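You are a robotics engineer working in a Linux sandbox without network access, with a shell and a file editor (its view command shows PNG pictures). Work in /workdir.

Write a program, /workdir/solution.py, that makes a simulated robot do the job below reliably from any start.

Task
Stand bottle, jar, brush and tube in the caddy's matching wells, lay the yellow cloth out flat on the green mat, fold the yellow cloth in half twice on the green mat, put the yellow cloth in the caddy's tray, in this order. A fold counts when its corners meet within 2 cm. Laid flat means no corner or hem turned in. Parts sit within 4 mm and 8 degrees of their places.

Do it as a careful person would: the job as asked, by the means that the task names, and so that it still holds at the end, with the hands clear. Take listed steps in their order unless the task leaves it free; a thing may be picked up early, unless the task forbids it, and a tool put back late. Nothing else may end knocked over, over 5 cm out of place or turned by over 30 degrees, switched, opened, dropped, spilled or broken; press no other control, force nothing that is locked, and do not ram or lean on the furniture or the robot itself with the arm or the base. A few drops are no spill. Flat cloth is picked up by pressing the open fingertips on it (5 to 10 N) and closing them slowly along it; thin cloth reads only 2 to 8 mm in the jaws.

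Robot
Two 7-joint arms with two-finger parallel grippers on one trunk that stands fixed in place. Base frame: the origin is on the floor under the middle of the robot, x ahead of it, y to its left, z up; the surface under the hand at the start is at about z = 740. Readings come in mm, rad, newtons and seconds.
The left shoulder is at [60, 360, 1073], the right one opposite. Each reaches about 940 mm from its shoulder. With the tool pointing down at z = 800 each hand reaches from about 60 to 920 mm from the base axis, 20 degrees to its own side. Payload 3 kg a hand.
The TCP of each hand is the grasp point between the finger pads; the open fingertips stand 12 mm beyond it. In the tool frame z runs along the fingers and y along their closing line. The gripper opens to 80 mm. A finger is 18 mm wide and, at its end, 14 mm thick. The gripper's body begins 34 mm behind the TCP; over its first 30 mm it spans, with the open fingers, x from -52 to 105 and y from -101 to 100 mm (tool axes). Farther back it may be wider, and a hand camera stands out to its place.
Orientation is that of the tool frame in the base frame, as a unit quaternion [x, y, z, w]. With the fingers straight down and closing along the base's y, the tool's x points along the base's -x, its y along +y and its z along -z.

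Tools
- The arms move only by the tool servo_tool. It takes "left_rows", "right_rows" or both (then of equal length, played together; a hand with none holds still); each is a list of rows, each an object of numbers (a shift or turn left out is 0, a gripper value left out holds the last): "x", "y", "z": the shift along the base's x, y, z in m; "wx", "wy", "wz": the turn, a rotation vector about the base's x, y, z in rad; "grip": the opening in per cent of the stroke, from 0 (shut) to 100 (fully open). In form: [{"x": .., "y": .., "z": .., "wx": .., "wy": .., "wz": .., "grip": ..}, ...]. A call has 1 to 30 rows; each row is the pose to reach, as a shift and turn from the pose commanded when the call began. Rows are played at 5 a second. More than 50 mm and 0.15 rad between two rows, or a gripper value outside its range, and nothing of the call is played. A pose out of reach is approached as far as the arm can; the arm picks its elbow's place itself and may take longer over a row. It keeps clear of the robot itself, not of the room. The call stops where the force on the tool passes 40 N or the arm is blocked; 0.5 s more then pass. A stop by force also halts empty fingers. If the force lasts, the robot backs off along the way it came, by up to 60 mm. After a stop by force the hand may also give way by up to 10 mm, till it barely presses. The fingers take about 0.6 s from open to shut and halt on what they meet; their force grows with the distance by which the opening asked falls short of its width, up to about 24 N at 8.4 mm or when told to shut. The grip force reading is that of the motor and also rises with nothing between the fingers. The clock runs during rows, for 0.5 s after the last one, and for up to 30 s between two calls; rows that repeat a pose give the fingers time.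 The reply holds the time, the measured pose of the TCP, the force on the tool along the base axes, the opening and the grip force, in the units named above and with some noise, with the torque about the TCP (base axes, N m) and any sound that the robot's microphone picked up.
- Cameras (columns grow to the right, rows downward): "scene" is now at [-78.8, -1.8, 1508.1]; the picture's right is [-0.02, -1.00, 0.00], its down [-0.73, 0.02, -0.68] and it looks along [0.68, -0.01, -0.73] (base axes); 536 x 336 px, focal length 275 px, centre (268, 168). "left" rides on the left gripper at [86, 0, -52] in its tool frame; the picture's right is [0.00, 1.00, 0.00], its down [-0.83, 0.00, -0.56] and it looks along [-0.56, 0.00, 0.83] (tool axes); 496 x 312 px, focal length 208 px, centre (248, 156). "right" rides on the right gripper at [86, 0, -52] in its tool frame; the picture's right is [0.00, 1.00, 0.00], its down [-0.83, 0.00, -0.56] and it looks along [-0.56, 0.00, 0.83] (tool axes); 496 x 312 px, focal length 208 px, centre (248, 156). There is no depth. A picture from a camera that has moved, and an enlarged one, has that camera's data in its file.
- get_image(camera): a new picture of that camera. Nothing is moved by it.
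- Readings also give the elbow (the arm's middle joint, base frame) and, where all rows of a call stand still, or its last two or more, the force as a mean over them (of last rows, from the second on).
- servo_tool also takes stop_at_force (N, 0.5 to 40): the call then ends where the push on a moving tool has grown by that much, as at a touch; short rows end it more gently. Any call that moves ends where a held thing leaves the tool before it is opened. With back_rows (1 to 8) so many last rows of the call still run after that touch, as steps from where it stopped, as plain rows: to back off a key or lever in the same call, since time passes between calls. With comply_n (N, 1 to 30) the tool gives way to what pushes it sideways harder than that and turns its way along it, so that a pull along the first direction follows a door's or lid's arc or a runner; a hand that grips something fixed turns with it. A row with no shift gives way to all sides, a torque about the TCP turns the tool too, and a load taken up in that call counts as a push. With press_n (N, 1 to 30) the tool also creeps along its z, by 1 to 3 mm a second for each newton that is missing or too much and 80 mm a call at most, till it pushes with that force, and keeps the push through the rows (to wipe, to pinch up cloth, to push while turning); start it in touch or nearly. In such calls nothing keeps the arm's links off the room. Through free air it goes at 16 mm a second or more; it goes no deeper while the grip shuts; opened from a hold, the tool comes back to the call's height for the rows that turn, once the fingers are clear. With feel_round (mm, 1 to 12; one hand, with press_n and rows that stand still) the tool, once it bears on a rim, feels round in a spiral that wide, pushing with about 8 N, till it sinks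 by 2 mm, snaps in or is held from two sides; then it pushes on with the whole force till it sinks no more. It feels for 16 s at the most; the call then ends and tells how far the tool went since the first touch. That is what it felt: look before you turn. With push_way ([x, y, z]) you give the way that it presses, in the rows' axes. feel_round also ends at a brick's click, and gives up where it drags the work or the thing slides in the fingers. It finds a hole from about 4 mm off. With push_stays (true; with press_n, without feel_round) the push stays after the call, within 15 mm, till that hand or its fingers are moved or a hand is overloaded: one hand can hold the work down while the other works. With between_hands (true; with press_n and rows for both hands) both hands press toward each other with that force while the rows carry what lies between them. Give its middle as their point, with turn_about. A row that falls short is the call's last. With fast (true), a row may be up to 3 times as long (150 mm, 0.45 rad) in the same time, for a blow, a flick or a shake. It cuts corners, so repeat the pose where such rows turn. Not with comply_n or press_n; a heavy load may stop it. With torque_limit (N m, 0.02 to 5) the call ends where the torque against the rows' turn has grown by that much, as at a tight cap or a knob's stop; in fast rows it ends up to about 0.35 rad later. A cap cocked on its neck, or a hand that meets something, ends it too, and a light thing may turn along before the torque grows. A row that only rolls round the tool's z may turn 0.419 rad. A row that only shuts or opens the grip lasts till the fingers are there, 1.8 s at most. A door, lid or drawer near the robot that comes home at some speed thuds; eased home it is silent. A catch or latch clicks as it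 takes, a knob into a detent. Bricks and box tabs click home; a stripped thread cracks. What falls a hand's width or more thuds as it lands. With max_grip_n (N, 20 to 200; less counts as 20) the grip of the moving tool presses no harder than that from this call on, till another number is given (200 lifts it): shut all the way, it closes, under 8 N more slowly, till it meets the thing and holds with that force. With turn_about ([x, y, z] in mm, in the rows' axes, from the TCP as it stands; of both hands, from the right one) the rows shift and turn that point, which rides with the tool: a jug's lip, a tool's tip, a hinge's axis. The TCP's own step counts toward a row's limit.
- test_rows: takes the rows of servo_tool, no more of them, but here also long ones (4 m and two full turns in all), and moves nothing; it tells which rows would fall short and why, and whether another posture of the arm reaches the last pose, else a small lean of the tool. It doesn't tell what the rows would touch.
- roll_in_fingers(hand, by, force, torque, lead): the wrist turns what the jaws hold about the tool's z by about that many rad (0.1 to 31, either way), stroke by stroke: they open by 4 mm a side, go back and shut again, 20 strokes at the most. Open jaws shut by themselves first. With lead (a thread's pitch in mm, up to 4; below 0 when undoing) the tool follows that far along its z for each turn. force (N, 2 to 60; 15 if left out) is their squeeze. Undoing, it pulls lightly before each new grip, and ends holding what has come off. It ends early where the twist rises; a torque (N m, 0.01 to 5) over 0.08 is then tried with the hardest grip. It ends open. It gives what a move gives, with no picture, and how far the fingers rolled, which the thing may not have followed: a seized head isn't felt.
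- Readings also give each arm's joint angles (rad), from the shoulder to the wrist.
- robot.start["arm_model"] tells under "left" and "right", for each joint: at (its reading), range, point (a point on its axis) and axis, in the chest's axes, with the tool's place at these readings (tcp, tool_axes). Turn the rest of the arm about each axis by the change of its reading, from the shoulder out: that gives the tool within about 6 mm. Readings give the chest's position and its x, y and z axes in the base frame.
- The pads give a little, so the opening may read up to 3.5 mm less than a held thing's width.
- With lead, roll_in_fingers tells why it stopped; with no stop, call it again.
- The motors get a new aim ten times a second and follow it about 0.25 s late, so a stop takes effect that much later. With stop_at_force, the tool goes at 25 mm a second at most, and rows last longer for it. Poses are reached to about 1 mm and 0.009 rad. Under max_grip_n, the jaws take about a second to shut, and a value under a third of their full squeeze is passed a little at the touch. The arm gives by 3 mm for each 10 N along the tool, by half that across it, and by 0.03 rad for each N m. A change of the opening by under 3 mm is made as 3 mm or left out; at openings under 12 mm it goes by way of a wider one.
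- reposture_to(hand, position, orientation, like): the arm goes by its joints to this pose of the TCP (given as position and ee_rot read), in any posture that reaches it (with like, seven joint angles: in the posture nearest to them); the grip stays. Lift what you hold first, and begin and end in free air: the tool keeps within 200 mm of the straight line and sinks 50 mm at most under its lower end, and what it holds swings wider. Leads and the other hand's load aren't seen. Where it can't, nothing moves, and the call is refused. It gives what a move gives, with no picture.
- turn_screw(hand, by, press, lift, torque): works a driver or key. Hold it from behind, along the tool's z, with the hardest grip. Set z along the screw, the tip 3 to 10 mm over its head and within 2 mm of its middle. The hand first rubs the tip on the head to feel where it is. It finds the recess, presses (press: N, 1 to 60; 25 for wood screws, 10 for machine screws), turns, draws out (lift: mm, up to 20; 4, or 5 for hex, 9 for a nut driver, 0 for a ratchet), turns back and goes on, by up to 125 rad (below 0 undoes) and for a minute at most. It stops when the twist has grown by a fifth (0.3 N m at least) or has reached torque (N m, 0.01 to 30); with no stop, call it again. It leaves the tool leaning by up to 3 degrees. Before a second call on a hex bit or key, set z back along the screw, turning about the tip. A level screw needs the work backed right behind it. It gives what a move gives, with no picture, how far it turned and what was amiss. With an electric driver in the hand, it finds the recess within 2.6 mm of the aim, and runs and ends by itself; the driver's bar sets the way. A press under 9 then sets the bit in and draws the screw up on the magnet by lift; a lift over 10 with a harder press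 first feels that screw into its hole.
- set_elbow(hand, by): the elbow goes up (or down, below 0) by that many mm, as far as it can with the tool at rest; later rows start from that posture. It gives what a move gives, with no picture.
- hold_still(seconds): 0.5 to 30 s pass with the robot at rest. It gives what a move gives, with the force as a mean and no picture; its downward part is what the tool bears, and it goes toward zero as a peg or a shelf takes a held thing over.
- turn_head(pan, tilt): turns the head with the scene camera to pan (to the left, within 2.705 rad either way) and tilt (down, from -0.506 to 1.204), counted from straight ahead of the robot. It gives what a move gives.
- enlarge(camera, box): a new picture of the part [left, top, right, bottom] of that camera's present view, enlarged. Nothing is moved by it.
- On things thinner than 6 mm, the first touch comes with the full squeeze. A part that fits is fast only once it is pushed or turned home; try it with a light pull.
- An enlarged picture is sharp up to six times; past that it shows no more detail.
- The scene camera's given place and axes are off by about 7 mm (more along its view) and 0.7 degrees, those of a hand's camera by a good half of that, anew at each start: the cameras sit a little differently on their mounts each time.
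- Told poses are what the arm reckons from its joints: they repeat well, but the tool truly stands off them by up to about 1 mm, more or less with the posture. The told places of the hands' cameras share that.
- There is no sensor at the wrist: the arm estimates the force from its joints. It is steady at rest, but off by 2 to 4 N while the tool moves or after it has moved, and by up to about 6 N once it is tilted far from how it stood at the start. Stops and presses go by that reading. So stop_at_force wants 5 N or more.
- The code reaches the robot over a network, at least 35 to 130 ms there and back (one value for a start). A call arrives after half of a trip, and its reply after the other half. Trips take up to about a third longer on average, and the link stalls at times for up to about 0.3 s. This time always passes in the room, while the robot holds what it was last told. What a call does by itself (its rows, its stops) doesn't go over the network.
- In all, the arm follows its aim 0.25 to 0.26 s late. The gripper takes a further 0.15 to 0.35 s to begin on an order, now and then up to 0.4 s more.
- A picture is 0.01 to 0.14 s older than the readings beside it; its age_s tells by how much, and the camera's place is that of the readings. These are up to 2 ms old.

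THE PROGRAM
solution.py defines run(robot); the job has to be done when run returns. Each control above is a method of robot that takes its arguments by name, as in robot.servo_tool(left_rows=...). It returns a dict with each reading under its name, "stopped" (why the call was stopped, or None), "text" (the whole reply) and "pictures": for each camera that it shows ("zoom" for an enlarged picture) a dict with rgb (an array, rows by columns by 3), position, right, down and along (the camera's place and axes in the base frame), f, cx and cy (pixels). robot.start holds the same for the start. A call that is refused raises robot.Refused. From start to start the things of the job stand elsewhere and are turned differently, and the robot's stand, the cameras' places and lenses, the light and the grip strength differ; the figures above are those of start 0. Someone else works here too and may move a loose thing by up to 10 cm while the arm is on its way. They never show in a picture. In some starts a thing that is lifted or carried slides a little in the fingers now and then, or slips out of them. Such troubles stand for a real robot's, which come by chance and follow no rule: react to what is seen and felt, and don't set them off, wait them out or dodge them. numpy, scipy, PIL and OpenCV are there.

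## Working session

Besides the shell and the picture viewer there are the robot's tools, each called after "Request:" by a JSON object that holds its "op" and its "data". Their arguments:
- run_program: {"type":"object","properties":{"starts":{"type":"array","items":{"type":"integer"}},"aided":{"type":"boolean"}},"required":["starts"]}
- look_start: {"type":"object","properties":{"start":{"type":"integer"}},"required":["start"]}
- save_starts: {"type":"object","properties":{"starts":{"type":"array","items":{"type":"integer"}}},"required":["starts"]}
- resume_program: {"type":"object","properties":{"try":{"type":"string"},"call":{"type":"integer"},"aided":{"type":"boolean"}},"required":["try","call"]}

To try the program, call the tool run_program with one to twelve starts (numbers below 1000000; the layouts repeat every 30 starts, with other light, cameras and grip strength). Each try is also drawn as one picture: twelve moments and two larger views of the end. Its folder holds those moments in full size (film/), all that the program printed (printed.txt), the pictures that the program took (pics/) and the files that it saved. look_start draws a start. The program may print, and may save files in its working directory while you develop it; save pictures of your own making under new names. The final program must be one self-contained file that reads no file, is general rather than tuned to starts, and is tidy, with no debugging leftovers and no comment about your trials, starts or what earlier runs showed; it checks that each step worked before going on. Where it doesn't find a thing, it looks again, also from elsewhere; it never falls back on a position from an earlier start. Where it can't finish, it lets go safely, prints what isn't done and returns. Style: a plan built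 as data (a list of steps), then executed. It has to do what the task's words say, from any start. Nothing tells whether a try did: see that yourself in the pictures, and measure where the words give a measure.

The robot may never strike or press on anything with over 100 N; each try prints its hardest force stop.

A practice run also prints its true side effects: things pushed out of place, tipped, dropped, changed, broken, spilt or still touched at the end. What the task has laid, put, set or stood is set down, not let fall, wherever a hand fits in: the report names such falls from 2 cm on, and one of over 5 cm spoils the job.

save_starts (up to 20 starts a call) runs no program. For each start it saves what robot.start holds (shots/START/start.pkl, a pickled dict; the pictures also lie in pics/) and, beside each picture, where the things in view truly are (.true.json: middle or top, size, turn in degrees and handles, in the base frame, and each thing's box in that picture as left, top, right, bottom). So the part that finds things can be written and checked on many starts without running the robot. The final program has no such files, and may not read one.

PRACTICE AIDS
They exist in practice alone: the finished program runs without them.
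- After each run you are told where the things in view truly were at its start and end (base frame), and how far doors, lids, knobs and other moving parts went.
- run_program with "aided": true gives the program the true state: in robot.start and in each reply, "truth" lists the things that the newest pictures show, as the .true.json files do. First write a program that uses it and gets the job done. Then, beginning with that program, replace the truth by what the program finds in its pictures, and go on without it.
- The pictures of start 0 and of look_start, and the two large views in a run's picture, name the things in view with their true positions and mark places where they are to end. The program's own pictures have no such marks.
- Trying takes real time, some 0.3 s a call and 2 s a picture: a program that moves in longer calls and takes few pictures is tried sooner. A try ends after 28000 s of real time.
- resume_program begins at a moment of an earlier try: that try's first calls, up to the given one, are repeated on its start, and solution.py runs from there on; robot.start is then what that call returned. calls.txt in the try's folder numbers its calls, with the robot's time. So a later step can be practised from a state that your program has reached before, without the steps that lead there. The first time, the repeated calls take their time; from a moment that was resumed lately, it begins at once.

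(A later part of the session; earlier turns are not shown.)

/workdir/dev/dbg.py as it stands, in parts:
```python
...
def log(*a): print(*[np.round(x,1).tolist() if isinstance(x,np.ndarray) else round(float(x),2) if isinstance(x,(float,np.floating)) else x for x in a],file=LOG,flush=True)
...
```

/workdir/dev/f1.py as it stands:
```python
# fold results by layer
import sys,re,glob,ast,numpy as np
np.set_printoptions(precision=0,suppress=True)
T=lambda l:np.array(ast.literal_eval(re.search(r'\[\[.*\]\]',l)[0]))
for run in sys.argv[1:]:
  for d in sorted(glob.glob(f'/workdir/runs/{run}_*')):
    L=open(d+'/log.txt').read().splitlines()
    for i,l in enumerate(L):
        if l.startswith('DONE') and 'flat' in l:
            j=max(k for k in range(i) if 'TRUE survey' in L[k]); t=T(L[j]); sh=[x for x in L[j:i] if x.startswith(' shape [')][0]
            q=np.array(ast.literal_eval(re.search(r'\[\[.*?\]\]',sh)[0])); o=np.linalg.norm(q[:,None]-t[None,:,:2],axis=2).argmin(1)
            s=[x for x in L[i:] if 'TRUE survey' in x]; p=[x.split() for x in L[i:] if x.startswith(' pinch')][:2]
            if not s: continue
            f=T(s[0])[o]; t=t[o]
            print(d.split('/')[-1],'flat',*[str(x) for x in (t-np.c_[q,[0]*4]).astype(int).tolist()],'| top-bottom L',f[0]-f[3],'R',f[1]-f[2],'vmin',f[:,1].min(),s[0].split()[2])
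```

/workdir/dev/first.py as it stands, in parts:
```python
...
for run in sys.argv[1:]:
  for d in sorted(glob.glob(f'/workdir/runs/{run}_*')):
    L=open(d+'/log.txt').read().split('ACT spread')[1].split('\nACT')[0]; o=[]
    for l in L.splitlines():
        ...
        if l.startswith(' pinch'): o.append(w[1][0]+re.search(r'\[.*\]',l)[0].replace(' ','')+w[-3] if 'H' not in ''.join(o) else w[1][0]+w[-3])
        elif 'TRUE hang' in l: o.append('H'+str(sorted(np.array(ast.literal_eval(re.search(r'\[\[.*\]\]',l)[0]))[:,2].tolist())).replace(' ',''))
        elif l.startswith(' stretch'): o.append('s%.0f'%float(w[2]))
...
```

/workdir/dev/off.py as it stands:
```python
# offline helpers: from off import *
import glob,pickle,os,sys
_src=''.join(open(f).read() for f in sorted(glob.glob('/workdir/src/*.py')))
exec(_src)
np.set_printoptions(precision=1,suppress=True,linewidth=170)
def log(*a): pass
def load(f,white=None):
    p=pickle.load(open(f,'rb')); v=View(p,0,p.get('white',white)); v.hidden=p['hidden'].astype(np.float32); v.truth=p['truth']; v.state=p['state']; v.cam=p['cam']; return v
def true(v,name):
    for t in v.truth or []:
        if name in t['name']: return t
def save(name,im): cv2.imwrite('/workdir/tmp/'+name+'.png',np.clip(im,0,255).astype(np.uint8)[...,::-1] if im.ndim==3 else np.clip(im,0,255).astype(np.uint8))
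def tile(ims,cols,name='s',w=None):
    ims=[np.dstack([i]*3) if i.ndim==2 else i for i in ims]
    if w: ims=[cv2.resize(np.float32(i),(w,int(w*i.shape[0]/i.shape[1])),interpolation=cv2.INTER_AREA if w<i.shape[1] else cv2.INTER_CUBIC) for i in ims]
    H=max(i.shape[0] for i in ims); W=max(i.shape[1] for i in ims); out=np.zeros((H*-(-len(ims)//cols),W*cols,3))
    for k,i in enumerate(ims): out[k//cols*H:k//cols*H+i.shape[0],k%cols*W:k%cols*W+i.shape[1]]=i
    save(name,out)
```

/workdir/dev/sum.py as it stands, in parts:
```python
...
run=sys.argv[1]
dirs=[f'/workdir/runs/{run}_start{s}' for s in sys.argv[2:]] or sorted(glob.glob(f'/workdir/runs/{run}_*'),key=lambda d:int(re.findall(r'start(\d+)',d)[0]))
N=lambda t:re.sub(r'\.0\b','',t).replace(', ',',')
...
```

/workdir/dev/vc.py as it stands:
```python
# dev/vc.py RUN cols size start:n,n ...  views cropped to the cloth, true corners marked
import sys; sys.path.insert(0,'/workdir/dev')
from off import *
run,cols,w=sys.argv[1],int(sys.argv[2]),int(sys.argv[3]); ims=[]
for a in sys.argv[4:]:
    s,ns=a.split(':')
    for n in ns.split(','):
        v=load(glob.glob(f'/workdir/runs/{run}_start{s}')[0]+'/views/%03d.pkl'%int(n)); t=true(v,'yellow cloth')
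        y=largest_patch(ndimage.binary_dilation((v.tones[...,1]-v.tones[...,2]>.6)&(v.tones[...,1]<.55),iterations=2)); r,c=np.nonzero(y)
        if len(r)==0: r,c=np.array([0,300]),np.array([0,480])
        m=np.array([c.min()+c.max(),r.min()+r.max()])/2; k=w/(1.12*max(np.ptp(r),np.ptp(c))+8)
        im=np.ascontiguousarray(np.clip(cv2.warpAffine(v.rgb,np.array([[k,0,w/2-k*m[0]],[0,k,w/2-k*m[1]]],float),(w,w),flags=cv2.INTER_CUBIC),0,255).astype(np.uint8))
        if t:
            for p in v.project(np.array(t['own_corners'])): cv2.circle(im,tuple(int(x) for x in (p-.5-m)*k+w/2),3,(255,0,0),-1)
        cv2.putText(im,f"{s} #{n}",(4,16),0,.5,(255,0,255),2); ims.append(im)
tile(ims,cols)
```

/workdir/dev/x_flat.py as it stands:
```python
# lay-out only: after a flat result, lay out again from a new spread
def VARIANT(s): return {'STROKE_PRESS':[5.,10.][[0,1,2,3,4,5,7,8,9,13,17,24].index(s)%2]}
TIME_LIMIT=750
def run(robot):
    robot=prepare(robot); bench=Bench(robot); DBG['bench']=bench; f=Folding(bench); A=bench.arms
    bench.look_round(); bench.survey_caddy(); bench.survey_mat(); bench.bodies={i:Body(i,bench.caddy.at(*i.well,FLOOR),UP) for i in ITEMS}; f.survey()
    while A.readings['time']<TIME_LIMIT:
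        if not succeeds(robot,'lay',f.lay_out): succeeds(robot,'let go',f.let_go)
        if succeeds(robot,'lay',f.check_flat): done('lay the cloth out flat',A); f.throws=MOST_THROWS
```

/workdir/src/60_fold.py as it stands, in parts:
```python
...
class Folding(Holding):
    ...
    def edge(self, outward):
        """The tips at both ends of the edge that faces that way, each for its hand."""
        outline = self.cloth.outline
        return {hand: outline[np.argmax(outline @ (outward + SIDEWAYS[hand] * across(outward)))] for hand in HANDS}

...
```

```bash
cd /workdir && cat > dev/lay.py <<'EOF'
# dev/lay.py RUN: actions and, per survey, area + corner offsets (^ over, _ under)
import sys,re,glob,ast,numpy as np
for run in sys.argv[1:2]:
  for d in sorted(glob.glob(f'/workdir/runs/{run}_*'),key=lambda d:int(re.findall(r'start(\d+)',d)[0])):
    if sys.argv[2:] and re.findall(r'start(\d+)',d)[0] not in sys.argv[2:]: continue
    o=[];tc=None;new=False;n=''
    for l in open(d+'/log.txt'):
        w=l.split()
        if l.startswith('ACT'): o.append(w[1].upper() if 'iron' not in l else 'i'+w[1][-1]); new=True
        elif 'TRUE survey' in l: tc=np.array(ast.literal_eval(re.search(r'\[\[.*\]\]',l)[0])); n=w[2]
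        elif l.startswith(' shape') and new:
            new=False; a=int(w[-1]); t=f'{n}:{a}'
            if l.startswith(' shape [') and a>480:
                q=np.array(ast.literal_eval(re.search(r'\[\[.*?\]\]',l)[0])); D=np.linalg.norm(tc[:,None,:2]-q[None],axis=2)
                t+=''.join(' %s%s%d'%('abcd'[k],'^' if tc[D[:,k].argmin(),2]>2 else '_',D[:,k].min()) for k in (range(2) if 'FLIP' in [x for x in o if x[0] not in '[i'][-1:] else range(4)) if D[:,k].min()>14)
            o.append('['+t+']')
        elif l.startswith('STOP') and '40 N' in l: o.append('**40N@'+w[1])
        elif l.startswith('SETBACK') and 'check_' not in l: o.append('!'+l.split(' : ')[1][:22].replace(' ','_'))
        elif l.startswith('DONE') and 'cloth' in l and 'find' not in l: o.append('=%s@%.0f\n    '%({'lay':'FLAT','put':'TRAY'}.get(w[2],'FOLD2' if 'again' in l else 'FOLD1'),float(w[1])))
    print(d.split('start')[-1]+':',' '.join(o))
EOF
python dev/lay.py 040
```

```text
0: SPREAD [#24:616] NEAR [#31:834 a^25] =FLAT@168
     SPREAD [#48:674 c^142 d_29] NEAR [#55:817 c_34] ib id **40N@350.9 [#59:804 c_33] FLIP [#65:541 b^34] ib [#68:550] NEAR [#75:846] =FLAT@451
     SPREAD [#88:501 b^77 c^67 d^64] SPREAD [#101:671 a_26 c^164 d_20] NEAR !an_arm_fell_short_of_i [#107:699 a_14 d_46] NEAR [#114:761 a_23 d_31] ia ib id [#119:850] =FLAT@776
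    
1: SPREAD [#27:601 a^19 c_58 d^16] NEAR [#36:852] =FLAT@205
     SPREAD [#49:742 b^28 c_85] SPREAD [#62:622] NEAR [#69:851 c_30] FLIP [#77:553] ib [#80:557] NEAR [#87:877] =FLAT@538
     SPREAD [#100:540] NEAR [#109:838] =FLAT@680
     SPREAD [#124:662 c_189 d^28]
2: SPREAD [#24:453] NEAR [#33:848 d^15] =FLAT@193
     SPREAD [#46:689 b_52 c_144 d^18] NEAR [#53:821 c^15 d^23] SIDE [#62:821 a^27 c_27] ia id [#66:859 a^17] SIDE !the_cloth_lies_out_of_ [#68:860 a^18] NEAR !the_cloth_lies_out_of_ [#70:859 a^18] NEAR !the_cloth_lies_out_of_ [#72:860 a^18] NEAR !the_cloth_lies_out_of_ [#74:858 a^17] NEAR [#81:783 a^28 c_41] ia id [#85:838 c^23] FLIP !the_cloth_lies_out_of_ [#87:839 c^24] NEAR !the_cloth_lies_out_of_ [#89:838 c^23] SPREAD [#102:669 b^17 c_192 d^20] NEAR [#109:732 b^31 c^131] ib id [#113:743 b^17 c_106] FLIP [#119:498 b^33] ia ib [#123:493 b^34] NEAR !the_cloth_lies_out_of_ [#125:493 b^34 c^99 d^91]
3: SPREAD [#24:566] NEAR [#33:805 a^33] ia id [#36:801 a^33] FLIP !the_cloth_lies_out_of_ [#38:800 a^33] NEAR !the_cloth_lies_out_of_ [#40:799 a^33] NEAR !the_cloth_lies_out_of_ [#42:800 a^33] NEAR !the_cloth_lies_out_of_ [#44:801 a^33] NEAR !the_cloth_lies_out_of_ [#46:800 a^33] NEAR !the_cloth_lies_out_of_ [#48:801 a^33] NEAR !the_cloth_lies_out_of_ [#50:800 a^33] NEAR !the_cloth_lies_out_of_ [#52:801 a^33] SPREAD [#67:497 a^14 b^37 c^39] NEAR [#74:761 d_34] ib id [#78:840] SIDE [#85:851] =FLAT@488
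     SPREAD [#99:637 c^62 d_61] NEAR [#106:781 c_39 d^53] ib id [#110:848 d^28] =FLAT@666
     SPREAD [#124:579 a^17 c_78 d^42]
4: SPREAD [#28:596] NEAR [#35:854] =FLAT@189
     SPREAD [#48:564 a_44 c^94 d_36] SPREAD [#62:387] NEAR !the_cloth_lies_out_of_ [#64:387] NEAR !the_cloth_lies_out_of_ [#66:387] NEAR !the_cloth_lies_out_of_ [#68:387] NEAR !the_cloth_lies_out_of_ [#70:387] NEAR !the_cloth_lies_out_of_ [#72:388] NEAR !the_cloth_lies_out_of_ [#74:386] NEAR !the_cloth_lies_out_of_ [#76:386] NEAR !the_cloth_lies_out_of_ [#78:387] SPREAD [#91:621 a^35 b^25 c_65 d_15] SPREAD [#106:551] SPREAD [#119:691 b^25 c^122 d_60] NEAR [#128:798 b_19 d_63]
5: SPREAD !a_tip_of_the_cloth_lie [#16:303] SPREAD [#31:388] NEAR [#38:841] =FLAT@233
     SPREAD [#51:605 b_45 c_141] NEAR [#58:674 b_15 c_86] ia ib id [#63:663 c_88] FLIP [#69:446] ia [#72:439] NEAR [#81:684 b^41] ia ib id [#86:680 b^51] SIDE [#95:837] =FLAT@630
     SPREAD [#110:679 b^25 c_70 d^15] NEAR [#119:803 c_61]
7: SPREAD [#26:697 c_136] NEAR [#35:814 c_44] FLIP [#43:503 b^25] ia ib [#46:504] NEAR [#53:770 c^30] ia ib id [#58:762] SIDE [#65:777 a_16 b_21 c^19] ia id [#69:769 a_28 b_28 c^19] FLIP [#75:502 b_15] ib [#78:504] NEAR [#85:834] =FLAT@545
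     SPREAD [#98:483] NEAR [#107:634 b^21 c_105] ia ib id [#111:701 b_27 c_87] FLIP [#119:491 b^15] ia ib [#123:500 b^66] NEAR !the_cloth_lies_out_of_ [#125:501 b^62 c^105 d^109]
8: SPREAD !a_tip_of_the_cloth_lie [#22:616 c_118 d^29] NEAR [#29:861] =FLAT@165
     SPREAD [#42:578 a_44 b^45 c_56 d_14] NEAR [#49:646 a_35 d_97] ia id [#53:664 a_31 d_103] FLIP !the_cloth_lies_out_of_ [#55:664 a_31 d_103] NEAR !the_cloth_lies_out_of_ [#57:663 a_31 d_103] NEAR !the_cloth_lies_out_of_ [#59:664 a_31 d_103] NEAR !the_cloth_lies_out_of_ [#61:664 a_31 d_103] NEAR !the_cloth_lies_out_of_ [#63:664 a_31 d_103] NEAR !the_cloth_lies_out_of_ [#65:664 a_31 d_103] NEAR !the_cloth_lies_out_of_ [#67:663 a_31 d_103] NEAR !the_cloth_lies_out_of_ [#69:664 a_31 d_103] SPREAD [#84:563] SPREAD [#97:540] NEAR [#104:847 c^23] =FLAT@639
     SPREAD [#117:661 b^19 c^139 d_54] NEAR [#124:822 d_35]
9: SPREAD [#24:509] NEAR [#31:844] =FLAT@169
     SPREAD [#46:569 a^30 b_16 c^58 d_25] NEAR [#53:739 a^27 d_32] ia ib id [#58:777 d_34] FLIP !the_cloth_lies_out_of_ [#60:776 d_34] NEAR !the_cloth_lies_out_of_ [#62:778 d_34] NEAR !the_cloth_lies_out_of_ [#64:776 d_34] NEAR !the_cloth_lies_out_of_ [#66:777 d_34] NEAR !the_cloth_lies_out_of_ [#68:777 d_34] NEAR !the_cloth_lies_out_of_ [#70:777 d_34] NEAR !the_cloth_lies_out_of_ [#72:777 d_34] NEAR !the_cloth_lies_out_of_ [#74:777 d_34] SPREAD [#89:570 a^16 b^57 c^28 d^46] NEAR [#96:764 a^35 d^23] ia ib [#100:790 a^37] FLIP [#108:527] ia ib [#111:531] NEAR !the_cloth_lies_out_of_ [#115:531 c^90 d^110] NEAR !the_cloth_lies_out_of_ [#119:531 c^89 d^109] NEAR !the_cloth_lies_out_of_ [#123:531 c^89 d^109] NEAR !the_cloth_lies_out_of_ [#127:531 c^89 d^109] NEAR !the_cloth_lies_out_of_ [#131:531 c^89 d^109] NEAR !the_cloth_lies_out_of_ [#135:531 c^89 d^109] NEAR !the_cloth_lies_out_of_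 [#139:531 c^89 d^110]
13: SPREAD [#24:622] NEAR [#31:721 a_21 c_37 d_86] ia ib id [#36:737 a_31 c^15 d_37] FLIP [#42:495 a^30] ia ib [#46:484 a^31] NEAR !the_cloth_lies_out_of_ [#50:484 a^31 c^100 d^102] NEAR !the_cloth_lies_out_of_ [#54:483 a^31 c^100 d^101] NEAR !the_cloth_lies_out_of_ [#56:483 a^31 c^100 d^101] NEAR !the_cloth_lies_out_of_ [#60:484 a^31 c^101 d^101] NEAR !the_cloth_lies_out_of_ [#64:483 a^31 c^100 d^101] NEAR !the_cloth_lies_out_of_ [#68:483 a^31 c^100 d^101] NEAR !the_cloth_lies_out_of_ [#72:484 a^31 c^100 d^101] SPREAD [#87:508 a^39 c^99 d^80] NEAR [#94:649 a^42 d^83] ia ib id [#99:649 a^39 d^87] FLIP !the_cloth_lies_out_of_ [#103:649 a^40 d^87] NEAR !the_cloth_lies_out_of_ [#107:648 a^39 d^87] NEAR !the_cloth_lies_out_of_ [#111:649 a^39 d^87] NEAR [#118:834 a^25] ia [#121:850] =FLAT@695
     SPREAD [#138:642]
17: SPREAD [#24:496] NEAR [#31:753 a_49 b_18] ia ib [#35:816 a^28] FLIP [#43:507 a^26] ia ib [#47:504 a^26] NEAR [#56:830 d_50] id [#58:829 d_50] SIDE [#67:821] ia id [#70:846] SIDE !the_cloth_lies_out_of_ [#72:846] NEAR !the_cloth_lies_out_of_ [#74:847] NEAR !the_cloth_lies_out_of_ [#76:846] NEAR !the_cloth_lies_out_of_ [#78:845] NEAR !the_cloth_lies_out_of_ [#80:847] SPREAD !a_tip_of_the_cloth_lie [#89:288] SPREAD [#102:389] SPREAD !a_tip_of_the_cloth_lie [#111:295] SPREAD [#126:742 d^18]
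24: SPREAD [#26:587] NEAR [#35:848] =FLAT@192
     SPREAD [#48:648 c_115 d^34] NEAR [#55:771 c^69] ib id [#58:776 c^64] FLIP [#64:560] ia ib [#67:551] NEAR !the_cloth_lies_out_of_ [#71:551 c^87 d^118] NEAR !the_cloth_lies_out_of_ [#75:551 c^88 d^118] NEAR !the_cloth_lies_out_of_ [#79:551 c^87 d^119] NEAR !the_cloth_lies_out_of_ [#83:552 c^87 d^119] NEAR !the_cloth_lies_out_of_ [#87:551 c^88 d^118] NEAR !the_cloth_lies_out_of_ [#91:551 c^87 d^119] NEAR !the_cloth_lies_out_of_ [#95:551 c^87 d^118] SPREAD [#108:501 b_28 c^27 d_54] NEAR [#115:751 d^74] id [#118:783 d^71] FLIP [#124:489 a^44] ia ib [#128:482 a^44] NEAR !the_cloth_lies_out_of_ [#130:482 a^44 c^101 d_109] NEAR !the_cloth_lies_out_of_ [#132:482 a^44 c^101 d_108] NEAR !the_cloth_lies_out_of_ [#134:482 a^44 c^101 d_109] NEAR !the_cloth_lies_out_of_ [#136:482 a^44 c^101 d_108] NEAR !the_cloth_lies_out_of_ [#138:482 a^44 c^101 d_109] NEAR !the_cloth_lies_out_of_ [#140:482 a^44 c^101 d_109]
```

```bash
cd /workdir
for p in 2:66 2:85 3:36 4:62 7:123 8:53 9:58 9:111 13:46 13:99 17:70 24:67 24:128 2:123; do s=${p%:*}; n=${p#*:}; echo -n "$p "; grep -A1 "TRUE survey #$n " runs/040_start$s/log.txt | sed -E 's/.*TRUE survey #[0-9]+//; s/sides.*//; s/\.0//g; s/, /,/g' | tr '\n' ' '; echo; done; python dev/vc.py 040 6 250 2:62,66 3:33,36 8:49,53 9:53,58,108,111 13:42,46 17:67,70 24:64,67,124,128 7:119,123 17:43,47,56,58 > /dev/null
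```

```text
2:66  [[-40,-196,6],[-10,92,9],[-296,120,6],[-315,-165,24]] 0.97 24  shape [[-332,-161],[-40,-194],[-8,95],[-298,130]]  
2:85  [[-32,-182,6],[-21,91,4],[-300,123,8],[-318,-165,15]] 0.94 21  shape [[-324,-159],[-28,-184],[-30,113],[-302,130]]  
3:36  [[-326,95,1],[-325,-145,15],[-58,-198,5],[-41,92,1]] 0.92 16  shape [[-322,-178],[-52,-196],[-35,90],[-329,106]]  
4:62  [[-240,-159,3],[-20,20,4],[-272,133,1],[-226,63,1]] 0.45 37  shape none 387 
7:123  [[-332,-173,15],[-311,-102,15],[-32,-114,7],[-91,-191,3]] 0.57 24  shape [[-328,-178],[-27,-208],[-63,-13],[-322,7]]  
8:53  [[-57,-152,9],[-317,-161,1],[-282,-6,1],[-115,130,2]] 0.76 29  shape [[-318,-192],[-55,-154],[-108,131],[-311,93]]  
9:58  [[-232,-210,5],[59,-196,6],[37,91,1],[-214,45,1]] 0.89 20  shape [[-229,-212],[62,-193],[37,94],[-204,78]]  
9:111  [[28,-111,7],[-255,-98,4],[-308,-134,1],[-32,-209,8]] 0.6 18  shape [[-308,-135],[-29,-212],[44,-23],[-269,12]]  
13:46  [[-299,-162,23],[-310,-96,19],[-39,-124,11],[-80,-211,-4]] 0.55 27  shape [[-330,-164],[-81,-214],[-31,-24],[-298,7]]  
13:99  [[-55,-144,7],[-320,-142,8],[-210,94,7],[-110,135,1]] 0.74 22  shape [[-308,-180],[-52,-139],[-104,130],[-293,123]]  
17:70  [[19,-171,2],[-265,-213,-8],[-310,76,1],[-20,115,4]] 0.98 8  shape [[-271,-207],[18,-177],[-22,111],[-313,75]]  
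24:67  [[-252,-93,22],[26,-103,9],[-13,-216,4],[-296,-144,1]] 0.62 22  shape [[-305,-144],[-20,-212],[37,-15],[-251,26]]  
24:128  [[-292,-119,1],[-234,-203,4],[-29,-222,3],[-18,-129,7]] 0.55 25  shape [[-278,-202],[-29,-216],[-16,-28],[-272,-11]]  
2:123  [[13,-194,8],[-191,-223,0],[-221,-119,8],[58,-100,16]] 0.56 33  shape [[-192,-220],[47,-188],[51,-1],[-225,-28]]  
```

View /workdir/tmp/s.png

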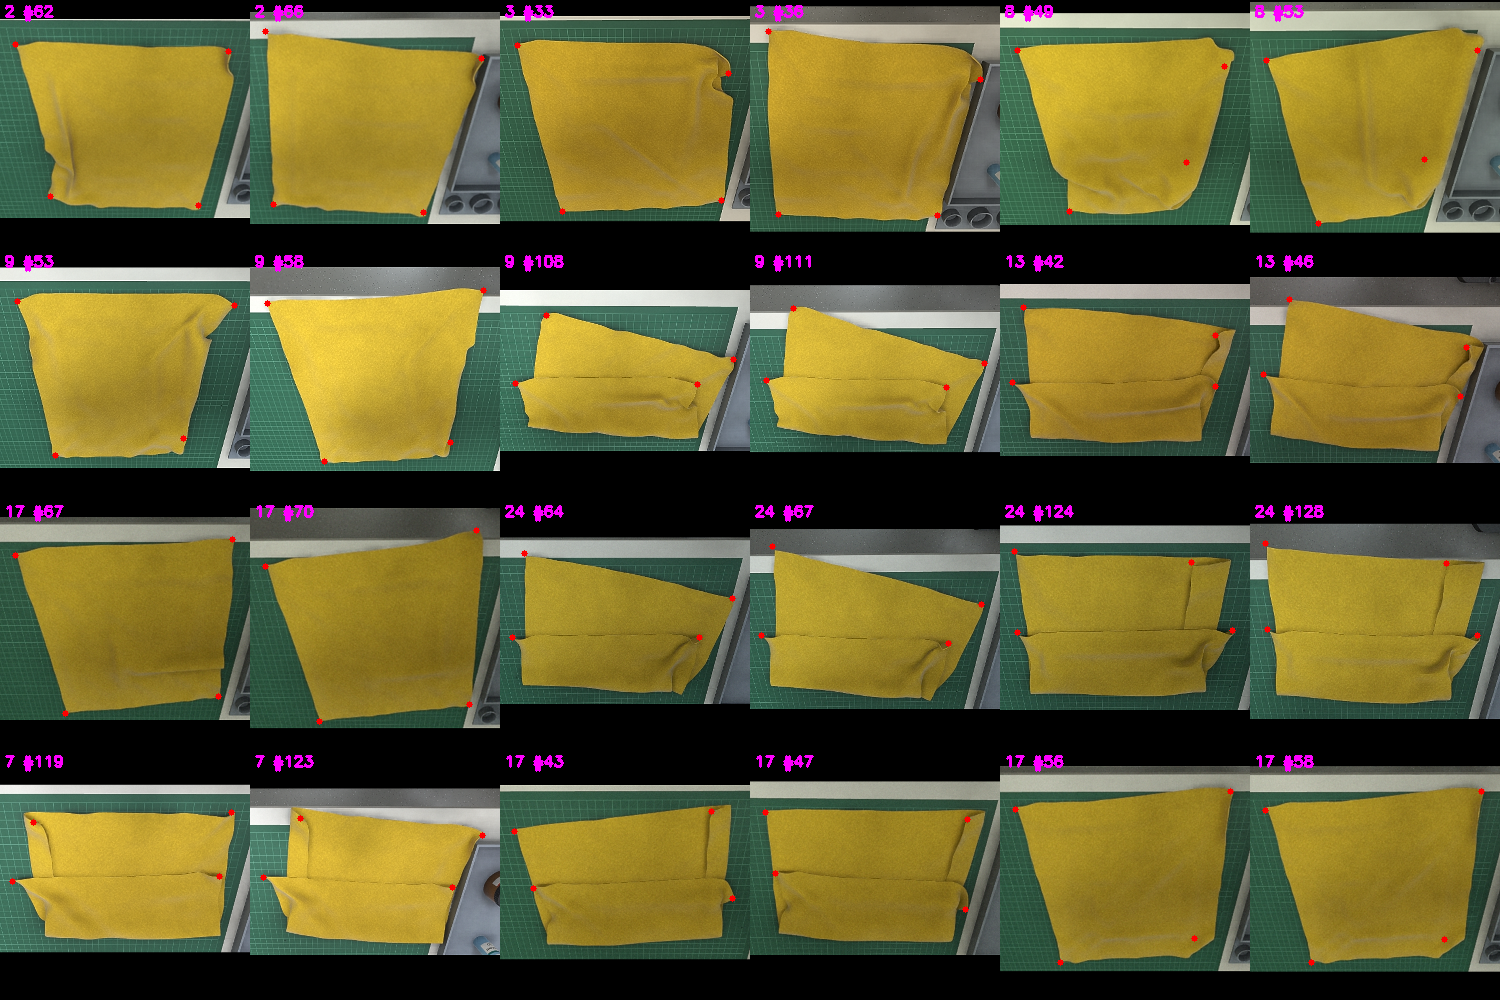

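```bash
cd /workdir
cat > dev/f2.py <<'EOF'
# dev/f2.py RUNS: true corners through each second fold
import sys,re,glob,ast,numpy as np
for run in sys.argv[1:]:
  for d in sorted(glob.glob(f'/workdir/runs/{run}_*')):
    T=open(d+'/log.txt').read()
    for part in re.split(r'DONE [\d.]+ fold the cloth in half\n',T)[1:]:
        part=re.split(r'\nDONE|\nSETBACK',part)[0]; print('==',d.split('/')[-1],re.findall(r' pinch (\w)\w+ \S+ \[.*?\] (\S+) lean (\S+) z \S+ w (\S+)',part))
        seen=set()
        for tag,n,c in re.findall(r'TRUE (\w+) (#\d+) (\[\[.*\]\])',part):
            if tag not in seen and tag not in('closeup',): seen.add(tag); print('  ',tag,n,c.replace(' ',''))
EOF
python dev/f2.py 038 | head -90
```

```text
== 038_start1 [('l', '56.0', '0.1', '11.0'), ('r', '56.0', '0.36', '11.6')]
   aim #78 [[-11,-168,9],[-19,-166,2],[-309,-165,9],[-302,-173,3]]
   pinched #80 [[-30,-172,7],[-37,-169,2],[-289,-162,9],[-282,-169,3]]
   lifted #81 [[-145,-165,28],[-128,-60,1],[-203,-54,9],[-168,-163,41]]
   preedge #82 [[-93,-213,33],[-234,-176,1],[-258,-206,1],[-94,-224,46]]
   drawn #83 [[-88,-162,1],[-257,-221,8],[-247,-206,19],[-81,-146,3]]
   survey #85 [[-88,-161,1],[-254,-223,8],[-245,-209,20],[-81,-145,3]]
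== 038_start13 [('l', '56.0', '0.1', '4.1'), ('r', '56.0', '0.36', '9.8')]
   aim #87 [[-14,-166,1],[-307,-165,1],[-309,-170,8],[-18,-170,4]]
   pinched #89 [[-28,-152,1],[-284,-172,1],[-284,-177,8],[-31,-155,2]]
   lifted #90 [[-159,-136,14],[-163,-173,45],[-177,-185,50],[-161,-148,30]]
   preedge #91 [[-125,-219,12],[-88,-217,44],[-72,-226,52],[-111,-221,32]]
   drawn #92 [[-110,-178,5],[-68,-148,1],[-61,-144,6],[-94,-158,3]]
   survey #94 [[-112,-178,5],[-70,-147,1],[-59,-136,5],[-96,-157,3]]
== 038_start17 [('l', '70.0', '0.1', '3.8'), ('r', '70.0', '0.36', '4.5')]
   aim #94 [[-309,-165,3],[-13,-169,1],[-9,-169,3],[-303,-171,4]]
   pinched #96 [[-284,-159,2],[-45,-172,1],[-44,-172,2],[-278,-164,2]]
   lifted #97 [[-163,-157,30],[-153,-159,39],[-144,-167,44],[-187,-163,50]]
   preedge #98 [[-107,-222,30],[-113,-216,35],[-98,-210,43],[-96,-245,50]]
   drawn #99 [[-93,-168,3],[-99,-157,1],[-86,-146,4],[-86,-158,5]]
   survey #101 [[-96,-167,3],[-102,-156,1],[-89,-144,4],[-90,-156,7]]
== 038_start3 [('l', '56.0', '0.1', '8.6'), ('r', '56.0', '0.36', '10.9')]
   aim #63 [[-314,-168,1],[-304,-168,14],[-15,-168,8],[-18,-168,1]]
   pinched #65 [[-293,-166,1],[-282,-165,14],[-35,-165,7],[-37,-166,1]]
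   lifted #66 [[-205,-105,1],[-189,-167,46],[-155,-169,31],[-143,-104,1]]
   preedge #67 [[-166,-232,-18],[-96,-243,45],[-100,-204,32],[-178,-193,1]]
   drawn #68 [[-190,-215,0],[-107,-164,12],[-114,-175,1],[-201,-208,1]]
   survey #70 [[-185,-214,1],[-105,-160,11],[-112,-171,1],[-198,-208,1]]
== 038_start5 [('l', '56.0', '0.1', '3.4'), ('r', '56.0', '0.36', '11.5')]
   aim #80 [[-11,-166,1],[-305,-173,1],[-305,-175,6],[-12,-172,7]]
   pinched #82 [[-24,-164,1],[-281,-171,1],[-281,-172,6],[-26,-169,6]]
   lifted #83 [[-151,-133,2],[-163,-127,6],[-180,-172,46],[-149,-161,24]]
   preedge #84 [[-143,-228,-1],[-152,-234,2],[-91,-241,45],[-110,-218,23]]
   drawn #85 [[-169,-209,0],[-151,-208,1],[-91,-161,4],[-117,-176,1]]
   survey #87 [[-169,-206,1],[-151,-204,1],[-90,-158,5],[-117,-172,1]]
== 038_start7 [('l', '70.0', '0.1', '3.5'), ('r', '70.0', '0.36', '4.1')]
   aim #65 [[-310,-170,1],[-303,-173,4],[-11,-171,7],[-13,-170,1]]
   pinched #67 [[-285,-168,1],[-279,-169,3],[-45,-173,7],[-46,-170,1]]
   lifted #68 [[-167,-164,27],[-179,-172,47],[-154,-177,52],[-163,-162,46]]
   preedge #69 [[-103,-225,25],[-95,-237,44],[-89,-209,51],[-103,-221,46]]
   drawn #70 [[-98,-175,1],[-93,-162,3],[-83,-133,1],[-90,-136,2]]
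   survey #72 [[-98,-170,1],[-94,-159,3],[-83,-129,1],[-91,-132,2]]
== 038_start7 [('l', '70.0', '0.1', '3.6'), ('r', '70.0', '0.36', '3.6')]
   aim #129 [[-6,-168,1],[-302,-169,1],[-310,-170,5],[-18,-165,3]]
   pinched #131 [[-37,-170,1],[-271,-169,1],[-278,-172,2],[-48,-167,3]]
   lifted #132 [[-129,-166,40],[-161,-158,44],[-185,-181,50],[-129,-164,56]]
   preedge #133 [[-107,-195,36],[-108,-221,43],[-91,-245,47],[-105,-196,56]]
   drawn #134 [[-97,-161,1],[-95,-158,2],[-86,-161,9],[-115,-110,1]]
   survey #136 [[-97,-156,1],[-95,-153,2],[-87,-155,8],[-115,-107,1]]
== 038_start9 [('l', '70.0', '0.1', '3.6'), ('r', '70.0', '0.36', '4.0')]
   aim #65 [[-313,-169,1],[-314,-148,8],[-24,-169,6],[-17,-168,1]]
   pinched #67 [[-284,-170,1],[-286,-150,7],[-57,-170,5],[-52,-167,1]]
   lifted #68 [[-168,-172,43],[-183,-163,46],[-151,-166,50],[-172,-163,41]]
   preedge #69 [[-90,-226,41],[-98,-241,45],[-95,-201,50],[-100,-229,40]]
   drawn #70 [[-81,-158,1],[-91,-158,9],[-87,-140,1],[-94,-158,1]]
   survey #72 [[-83,-157,1],[-93,-157,9],[-88,-140,1],[-95,-157,1]]
== 038_start9 [('l', '70.0', '0.1', '3.4'), ('r', '70.0', '0.36', '4.0')]
   aim #130 [[-11,-166,1],[-305,-170,1],[-310,-177,7],[-16,-169,5]]
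   pinched #132 [[-35,-162,1],[-273,-175,1],[-278,-181,5],[-41,-165,5]]
   lifted #133 [[-169,-161,32],[-166,-161,46],[-183,-177,48],[-143,-166,45]]
   preedge #134 [[-104,-229,28],[-101,-229,45],[-89,-245,46],[-99,-209,44]]
   drawn #135 [[-104,-173,7],[-98,-163,4],[-88,-164,8],[-94,-153,1]]
   survey #137 [[-106,-168,8],[-100,-153,4],[-91,-156,10],[-96,-149,1]]
```

```bash
cd /workdir && python dev/vc.py 038 5 300 7:64,65,67,68,72 7:128,129,131,132,136 17:93,94,96,97,101 9:64,65,67,68,72 > /dev/null
```

```text
(no output)
```

View /workdir/tmp/s.png

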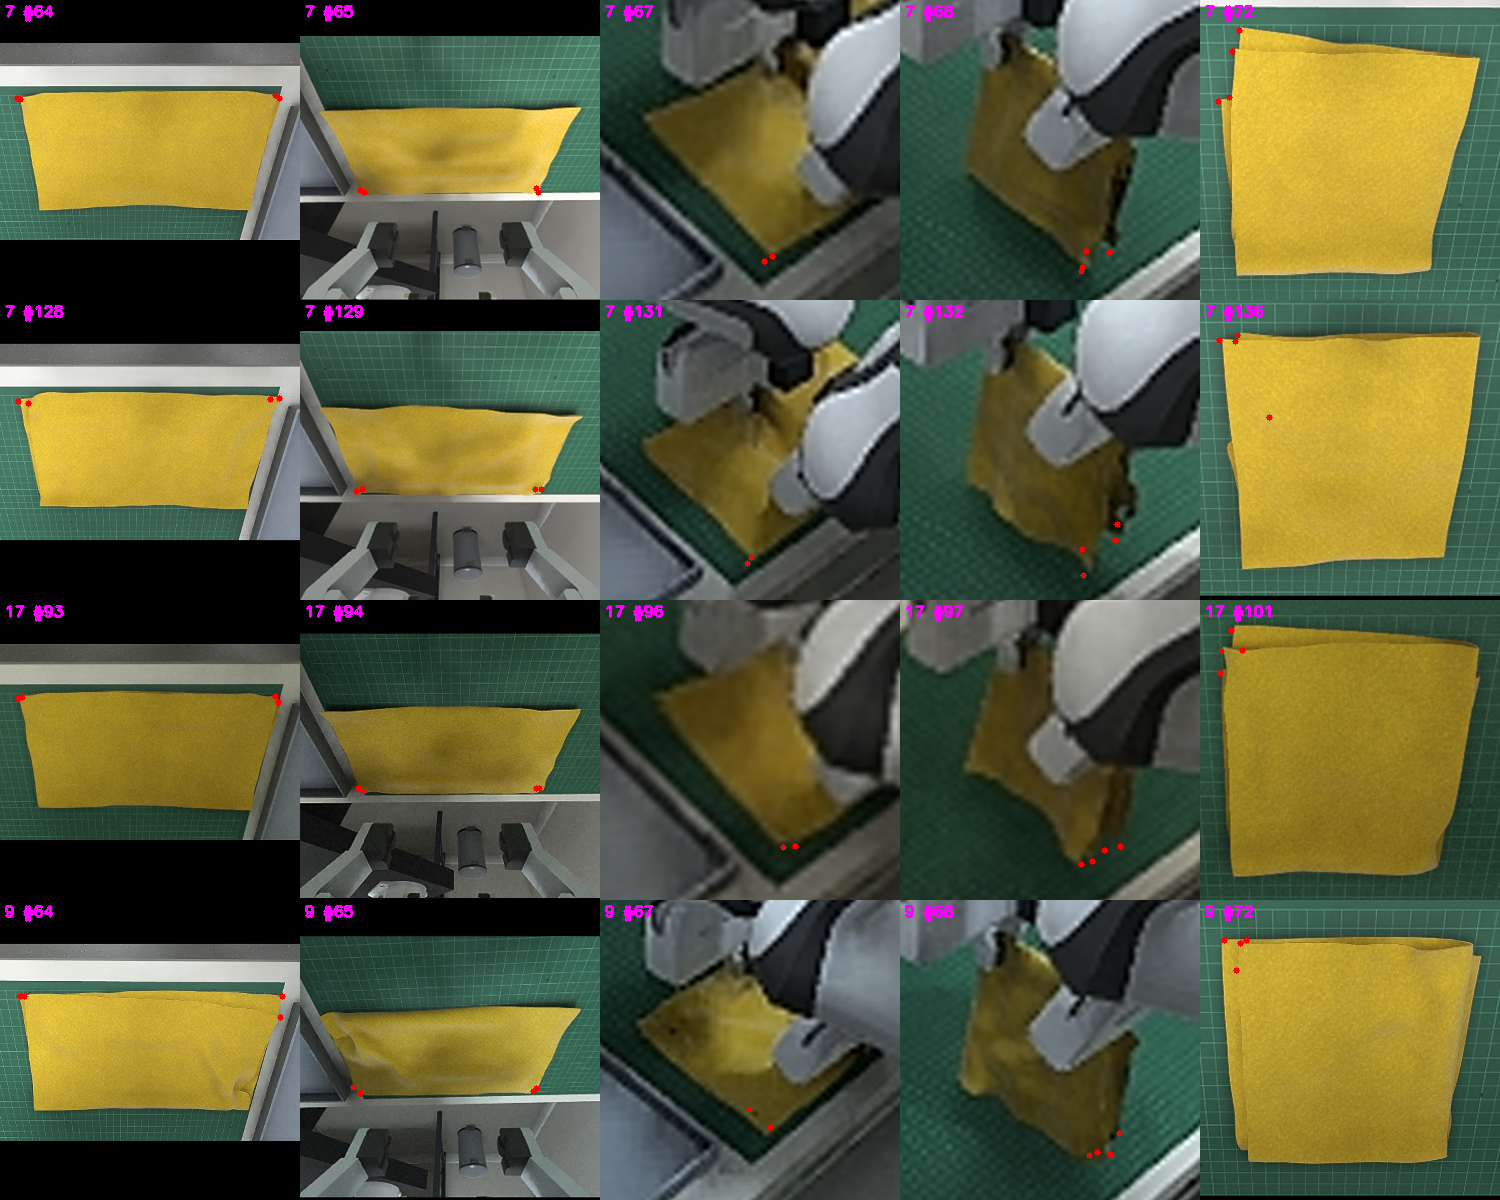

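```bash
cd /workdir && awk '$1>340 && $1<354' runs/040_start0/trace.txt | cut -c1-330; awk '$1>208 && $1<216' runs/039_start3/trace.txt | cut -c1-330; python dev/f1.py 031 038 | cut -c1-170
```

```text
341.2 10  r [480.5, -448.8, 1051.2] F[-0.6, -0.4, -1.3] w80.0 g0.1 
344.8 14  l [752.3, 53.9, 800.0] F[1.1, -1.4, -1.3] w11.6 g0.1 
345.6 1  l [753.0, 54.1, 783.0] F[1.7, -0.1, -0.7] w11.6 g0.0 
347.9 5 {'stop_at_force': 15} l [752.0, 54.1, 761.3] F[1.5, -0.9, -2.3] w11.6 g0.0 
349.6 6 {'press_n': 5.0} l [752.1, 54.0, 752.7] F[-3.0, 0.2, 6.0] w12.0 g0.7 
350.9 12 {'press_n': 5.0} l [750.2, 59.0, 752.7] F[0.5, 0.5, -0.2] w33.8 g0.1 stopped in row 4 (left hand): the force on the tool passed its limit at 40 N (the readings are from after the stop); the commanded pose is now the measured one
352.1 3  l [750.0, 58.8, 797.5] F[1.4, -1.0, -1.0] w34.0 g0.1 
209.6 5 {'stop_at_force': 15} r [695.2, -218.7, 759.0] F[1.9, 0.2, 1.3] w0.0 g21.5 l [681.8, -79.7, 759.8] F[1.3, 0.2, 0.4] w0.0 g20.0 
211.2 5 {'press_n': 15, 'push_stays': True} l [684.4, -80.6, 752.9] F[0.4, 0.4, 13.3] w0.0 g19.3 
214.4 15 {'press_n': 7.0} r [699.2, -278.5, 752.2] F[1.7, -1.8, 0.1] w0.0 g20.6 stopped in row 14 (right hand): the force on the tool passed its limit at 40 N (the readings are from after the stop); the commanded pose is now the measured one
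215.6 3  l [684.5, -81.3, 797.3] F[1.1, -0.2, 0.2] w0.0 g19.1 r [699.7, -278.4, 796.4] F[1.3, -1.9, -1.1] w0.0 g21.0 
031_start0 flat [3, 1, 15] [0, -1, 1] [-3, -4, 5] [4, -13, 1] | top-bottom L [ 6  0 15] R [-1 -2  1] vmin -170 #102
031_start13 flat [9, -1, 7] [2, 1, 7] [-1, -11, 15] [4, 2, 9] | top-bottom L [10 -5  7] R [ 2 -3  6] vmin -177 #129
031_start17 flat [6, 2, 5] [5, 4, 7] [1, 0, 9] [2, 1, 2] | top-bottom L [ 3 -3  7] R [-1 -3  6] vmin -170 #81
031_start2 flat [-3, -4, 9] [2, 3, 4] [1, -3, 1] [4, -8, 3] | top-bottom L [13 -7  9] R [ 5 -2  4] vmin -169 #74
031_start4 flat [5, -6, 2] [1, 5, 4] [-1, -3, 1] [-2, -6, 1] | top-bottom L [ 16 -15   2] R [ 9 -2 -1] vmin -173 #121
031_start5 flat [3, 7, 1] [12, 10, 7] [2, -4, 4] [-1, -1, 1] | top-bottom L [ 16 -11  -2] R [8 1 5] vmin -168 #92
031_start5 flat [-1, 3, 1] [11, 5, 1] [-9, -12, 13] [-1, 6, 7] | top-bottom L [ 8 -5  1] R [5 0 3] vmin -175 #124
031_start7 flat [6, 1, 10] [0, 6, 8] [1, 0, 2] [1, 5, 2] | top-bottom L [ 6 -4 10] R [-2 -5  4] vmin -173 #70
031_start8 flat [3, 3, 6] [-17, 3, 1] [-1, 0, 5] [-1, -3, 11] | top-bottom L [ -6 -34   5] R [-10 -35   9] vmin -184 #66
031_start9 flat [5, 3, 4] [0, 9, 1] [-3, 2, 1] [-2, -5, 2] | top-bottom L [ 9 -5  2] R [2 0 1] vmin -170 #61
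038_start1 flat [5, -4, 3] [2, 0, 6] [-13, -7, 12] [3, -4, 1] | top-bottom L [ 7 -8 -6] R [ 8 -2  7] vmin -173 #77
038_start13 flat [-1, 0, 4] [2, 1, 1] [5, -4, 6] [13, -21, 16] | top-bottom L [-2 -5  7] R [-4 -4  3] vmin -170 #86
038_start17 flat [3, 0, 8] [-1, 4, 5] [1, 4, 1] [1, 1, 2] | top-bottom L [ 14 -11   6] R [10 -1  4] vmin -174 #59
038_start17 flat [6, 2, 4] [-2, 6, 1] [2, 3, 1] [-3, -2, 5] | top-bottom L [ 6 -6  1] R [4 0 2] vmin -171 #93
038_start3 flat [3, 7, 14] [6, 8, 5] [-1, 1, 1] [-3, -3, 5] | top-bottom L [10  0 13] R [3 0 7] vmin -168 #62
038_start5 flat [-3, 2, 6] [3, 2, 7] [-1, 0, 1] [1, -5, 14] | top-bottom L [ 0 -2  5] R [-1 -6  6] vmin -175 #79
038_start7 flat [-6, 7, 3] [5, 3, 5] [2, 0, 1] [-3, 3, 1] | top-bottom L [ 7 -3  3] R [ 2 -1  6] vmin -173 #64
038_start7 flat [-7, 0, 5] [1, 10, 1] [4, -1, 3] [2, 3, 4] | top-bottom L [-8 -1  4] R [-12   3   2] vmin -170 #128
038_start9 flat [-4, 3, 5] [-4, 2, 4] [-3, 3, 5] [0, -4, 14] | top-bottom L [-1 21  7] R [-7 -1  5] vmin -169 #64
038_start9 flat [-3, -1, 6] [2, 3, 1] [-5, -1, 10] [1, -5, 3] | top-bottom L [-5 -7  6] R [-5 -3  4] vmin -177 #129
```

```bash
cd /workdir && grep -A1 "'max_grip_n': 20" runs/040_start0/trace.txt | head -5 | cut -c1-200; grep -B1 -A1 " 12 {'press_n': 5.0}" runs/040_start0/trace.txt | head -3 | cut -c1-200; sed -n '/    def stroke(self/,/    def take_tip/p' dev/old/50_hold_stroke.py | head -5
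```

```text
44.7 2 {'press_n': 10.0, 'max_grip_n': 20} r [752.1, -197.7, 756.5] F[-1.0, -0.4, 9.7] w2.2 g23.4 
45.7 2  r [750.2, -198.4, 759.8] F[-2.0, -0.1, -0.2] w2.0 g23.8 
46.6 2 {'max_grip_n': 200} r [750.1, -198.4, 759.9] F[-2.0, -0.4, 0.0] w2.0 g23.7 
50.1 14  r [749.7, -198.6, 1159.9] F[-1.2, -1.0, -1.7] w2.0 g23.6 
--
334.5 6 {'press_n': 5.0} r [732.2, -267.3, 753.9] F[-1.2, -1.2, 5.2] w12.4 g0.1 
337.4 12 {'press_n': 5.0} r [736.2, -292.3, 754.0] F[-2.3, 1.3, 4.0] w63.8 g0.0 
338.6 3  r [735.1, -293.6, 795.1] F[-1.1, -1.1, -0.8] w64.0 g0.1 
    def stroke(self, start, end, cloth):
        """One hand holds the cloth down while the shut fingertips of the other stroke it from start to end."""
        hand, pin, first, last = self._stroke_poses(start, end, cloth)
        poses = {hand: first, OTHER[hand]: pin}
        log(" stroke", hand, self.bench.mat.local(start), self.bench.mat.local(end), "pin", self.bench.mat.local(pin), first[3:], pin[3:])  #D
```

```bash
cd /workdir && for p in 0:31 3:110 8:104 2:33 1:109 5:38 7:85 9:31; do s=${p%:*}; n=${p#*:}; echo -n "$p "; grep -A2 "TRUE survey #$n " runs/040_start$s/log.txt | sed -E 's/.*TRUE survey #[0-9]+//; s/shape.*sides//; s/meet.*area//; s/\.0//g; s/, /,/g' | tr '\n' ' '; echo; done; python dev/vc.py 040 4 370 0:31 3:110 8:104 2:33 1:109 5:38 7:85 9:31 > /dev/null
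```

```text
0:31  [[-288,127,2],[-262,-133,15],[11,-161,4],[0,129,3]] 0.94 15   [272,292,295,296] stray 7 gaps [8,5,2,8] trueoff [25,3,4,10]  834  sharp [62,70.8,72.4,71.9] 
3:110  [[24,136,10],[-245,104,24],[-250,-159,7],[42,-155,1]] 0.96 24   [294,287,286,293] stray 12 gaps [3,1,4,7] trueoff [3,1,7,29]  848  sharp [69.3,71.4,77.6,63.5] 
8:104  [[18,-160,9],[-268,-155,9],[-261,134,3],[14,109,20]] 0.95 21   [295,292,289,289] stray 10 gaps [8,8,9,2] trueoff [8,10,23,7]  847  sharp [71.9,71.9,68.2,70.8] 
2:33  [[-284,107,6],[-267,-171,3],[20,-156,5],[2,128,6]] 0.96 12   [279,295,298,291] stray 8 gaps [0,6,1,5] trueoff [6,5,8,15]  848  sharp [70.8,71.4,72.9,72.9] 
1:109  [[-286,117,5],[-6,119,1],[22,-156,7],[-262,-168,8]] 0.93 13   [284,290,289,291] stray 6 gaps [2,7,7,2] trueoff [2,6,13,4]  838  sharp [66.7,71.9,63.5,70.8] 
5:38  [[-255,111,16],[30,135,1],[54,-158,6],[-232,-178,2]] 0.97 16   [288,293,290,283] stray 9 gaps [3,1,3,4] trueoff [10,5,4,8]  841  sharp [72.4,73.4,69.3,75] 
7:85  [[30,116,8],[-261,121,14],[-267,-163,5],[23,-161,1]] 0.95 14   [291,282,289,290] stray 6 gaps [5,2,2,2] trueoff [6,6,7,6]  834  sharp [69.3,79.2,75,68.2] 
9:31  [[-294,115,6],[-269,-168,9],[21,-152,2],[-7,135,11]] 0.97 11   [287,293,290,288] stray 7 gaps [4,7,2,1] trueoff [8,7,5,2]  844  sharp [73.4,69.3,75,71.4] 
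```

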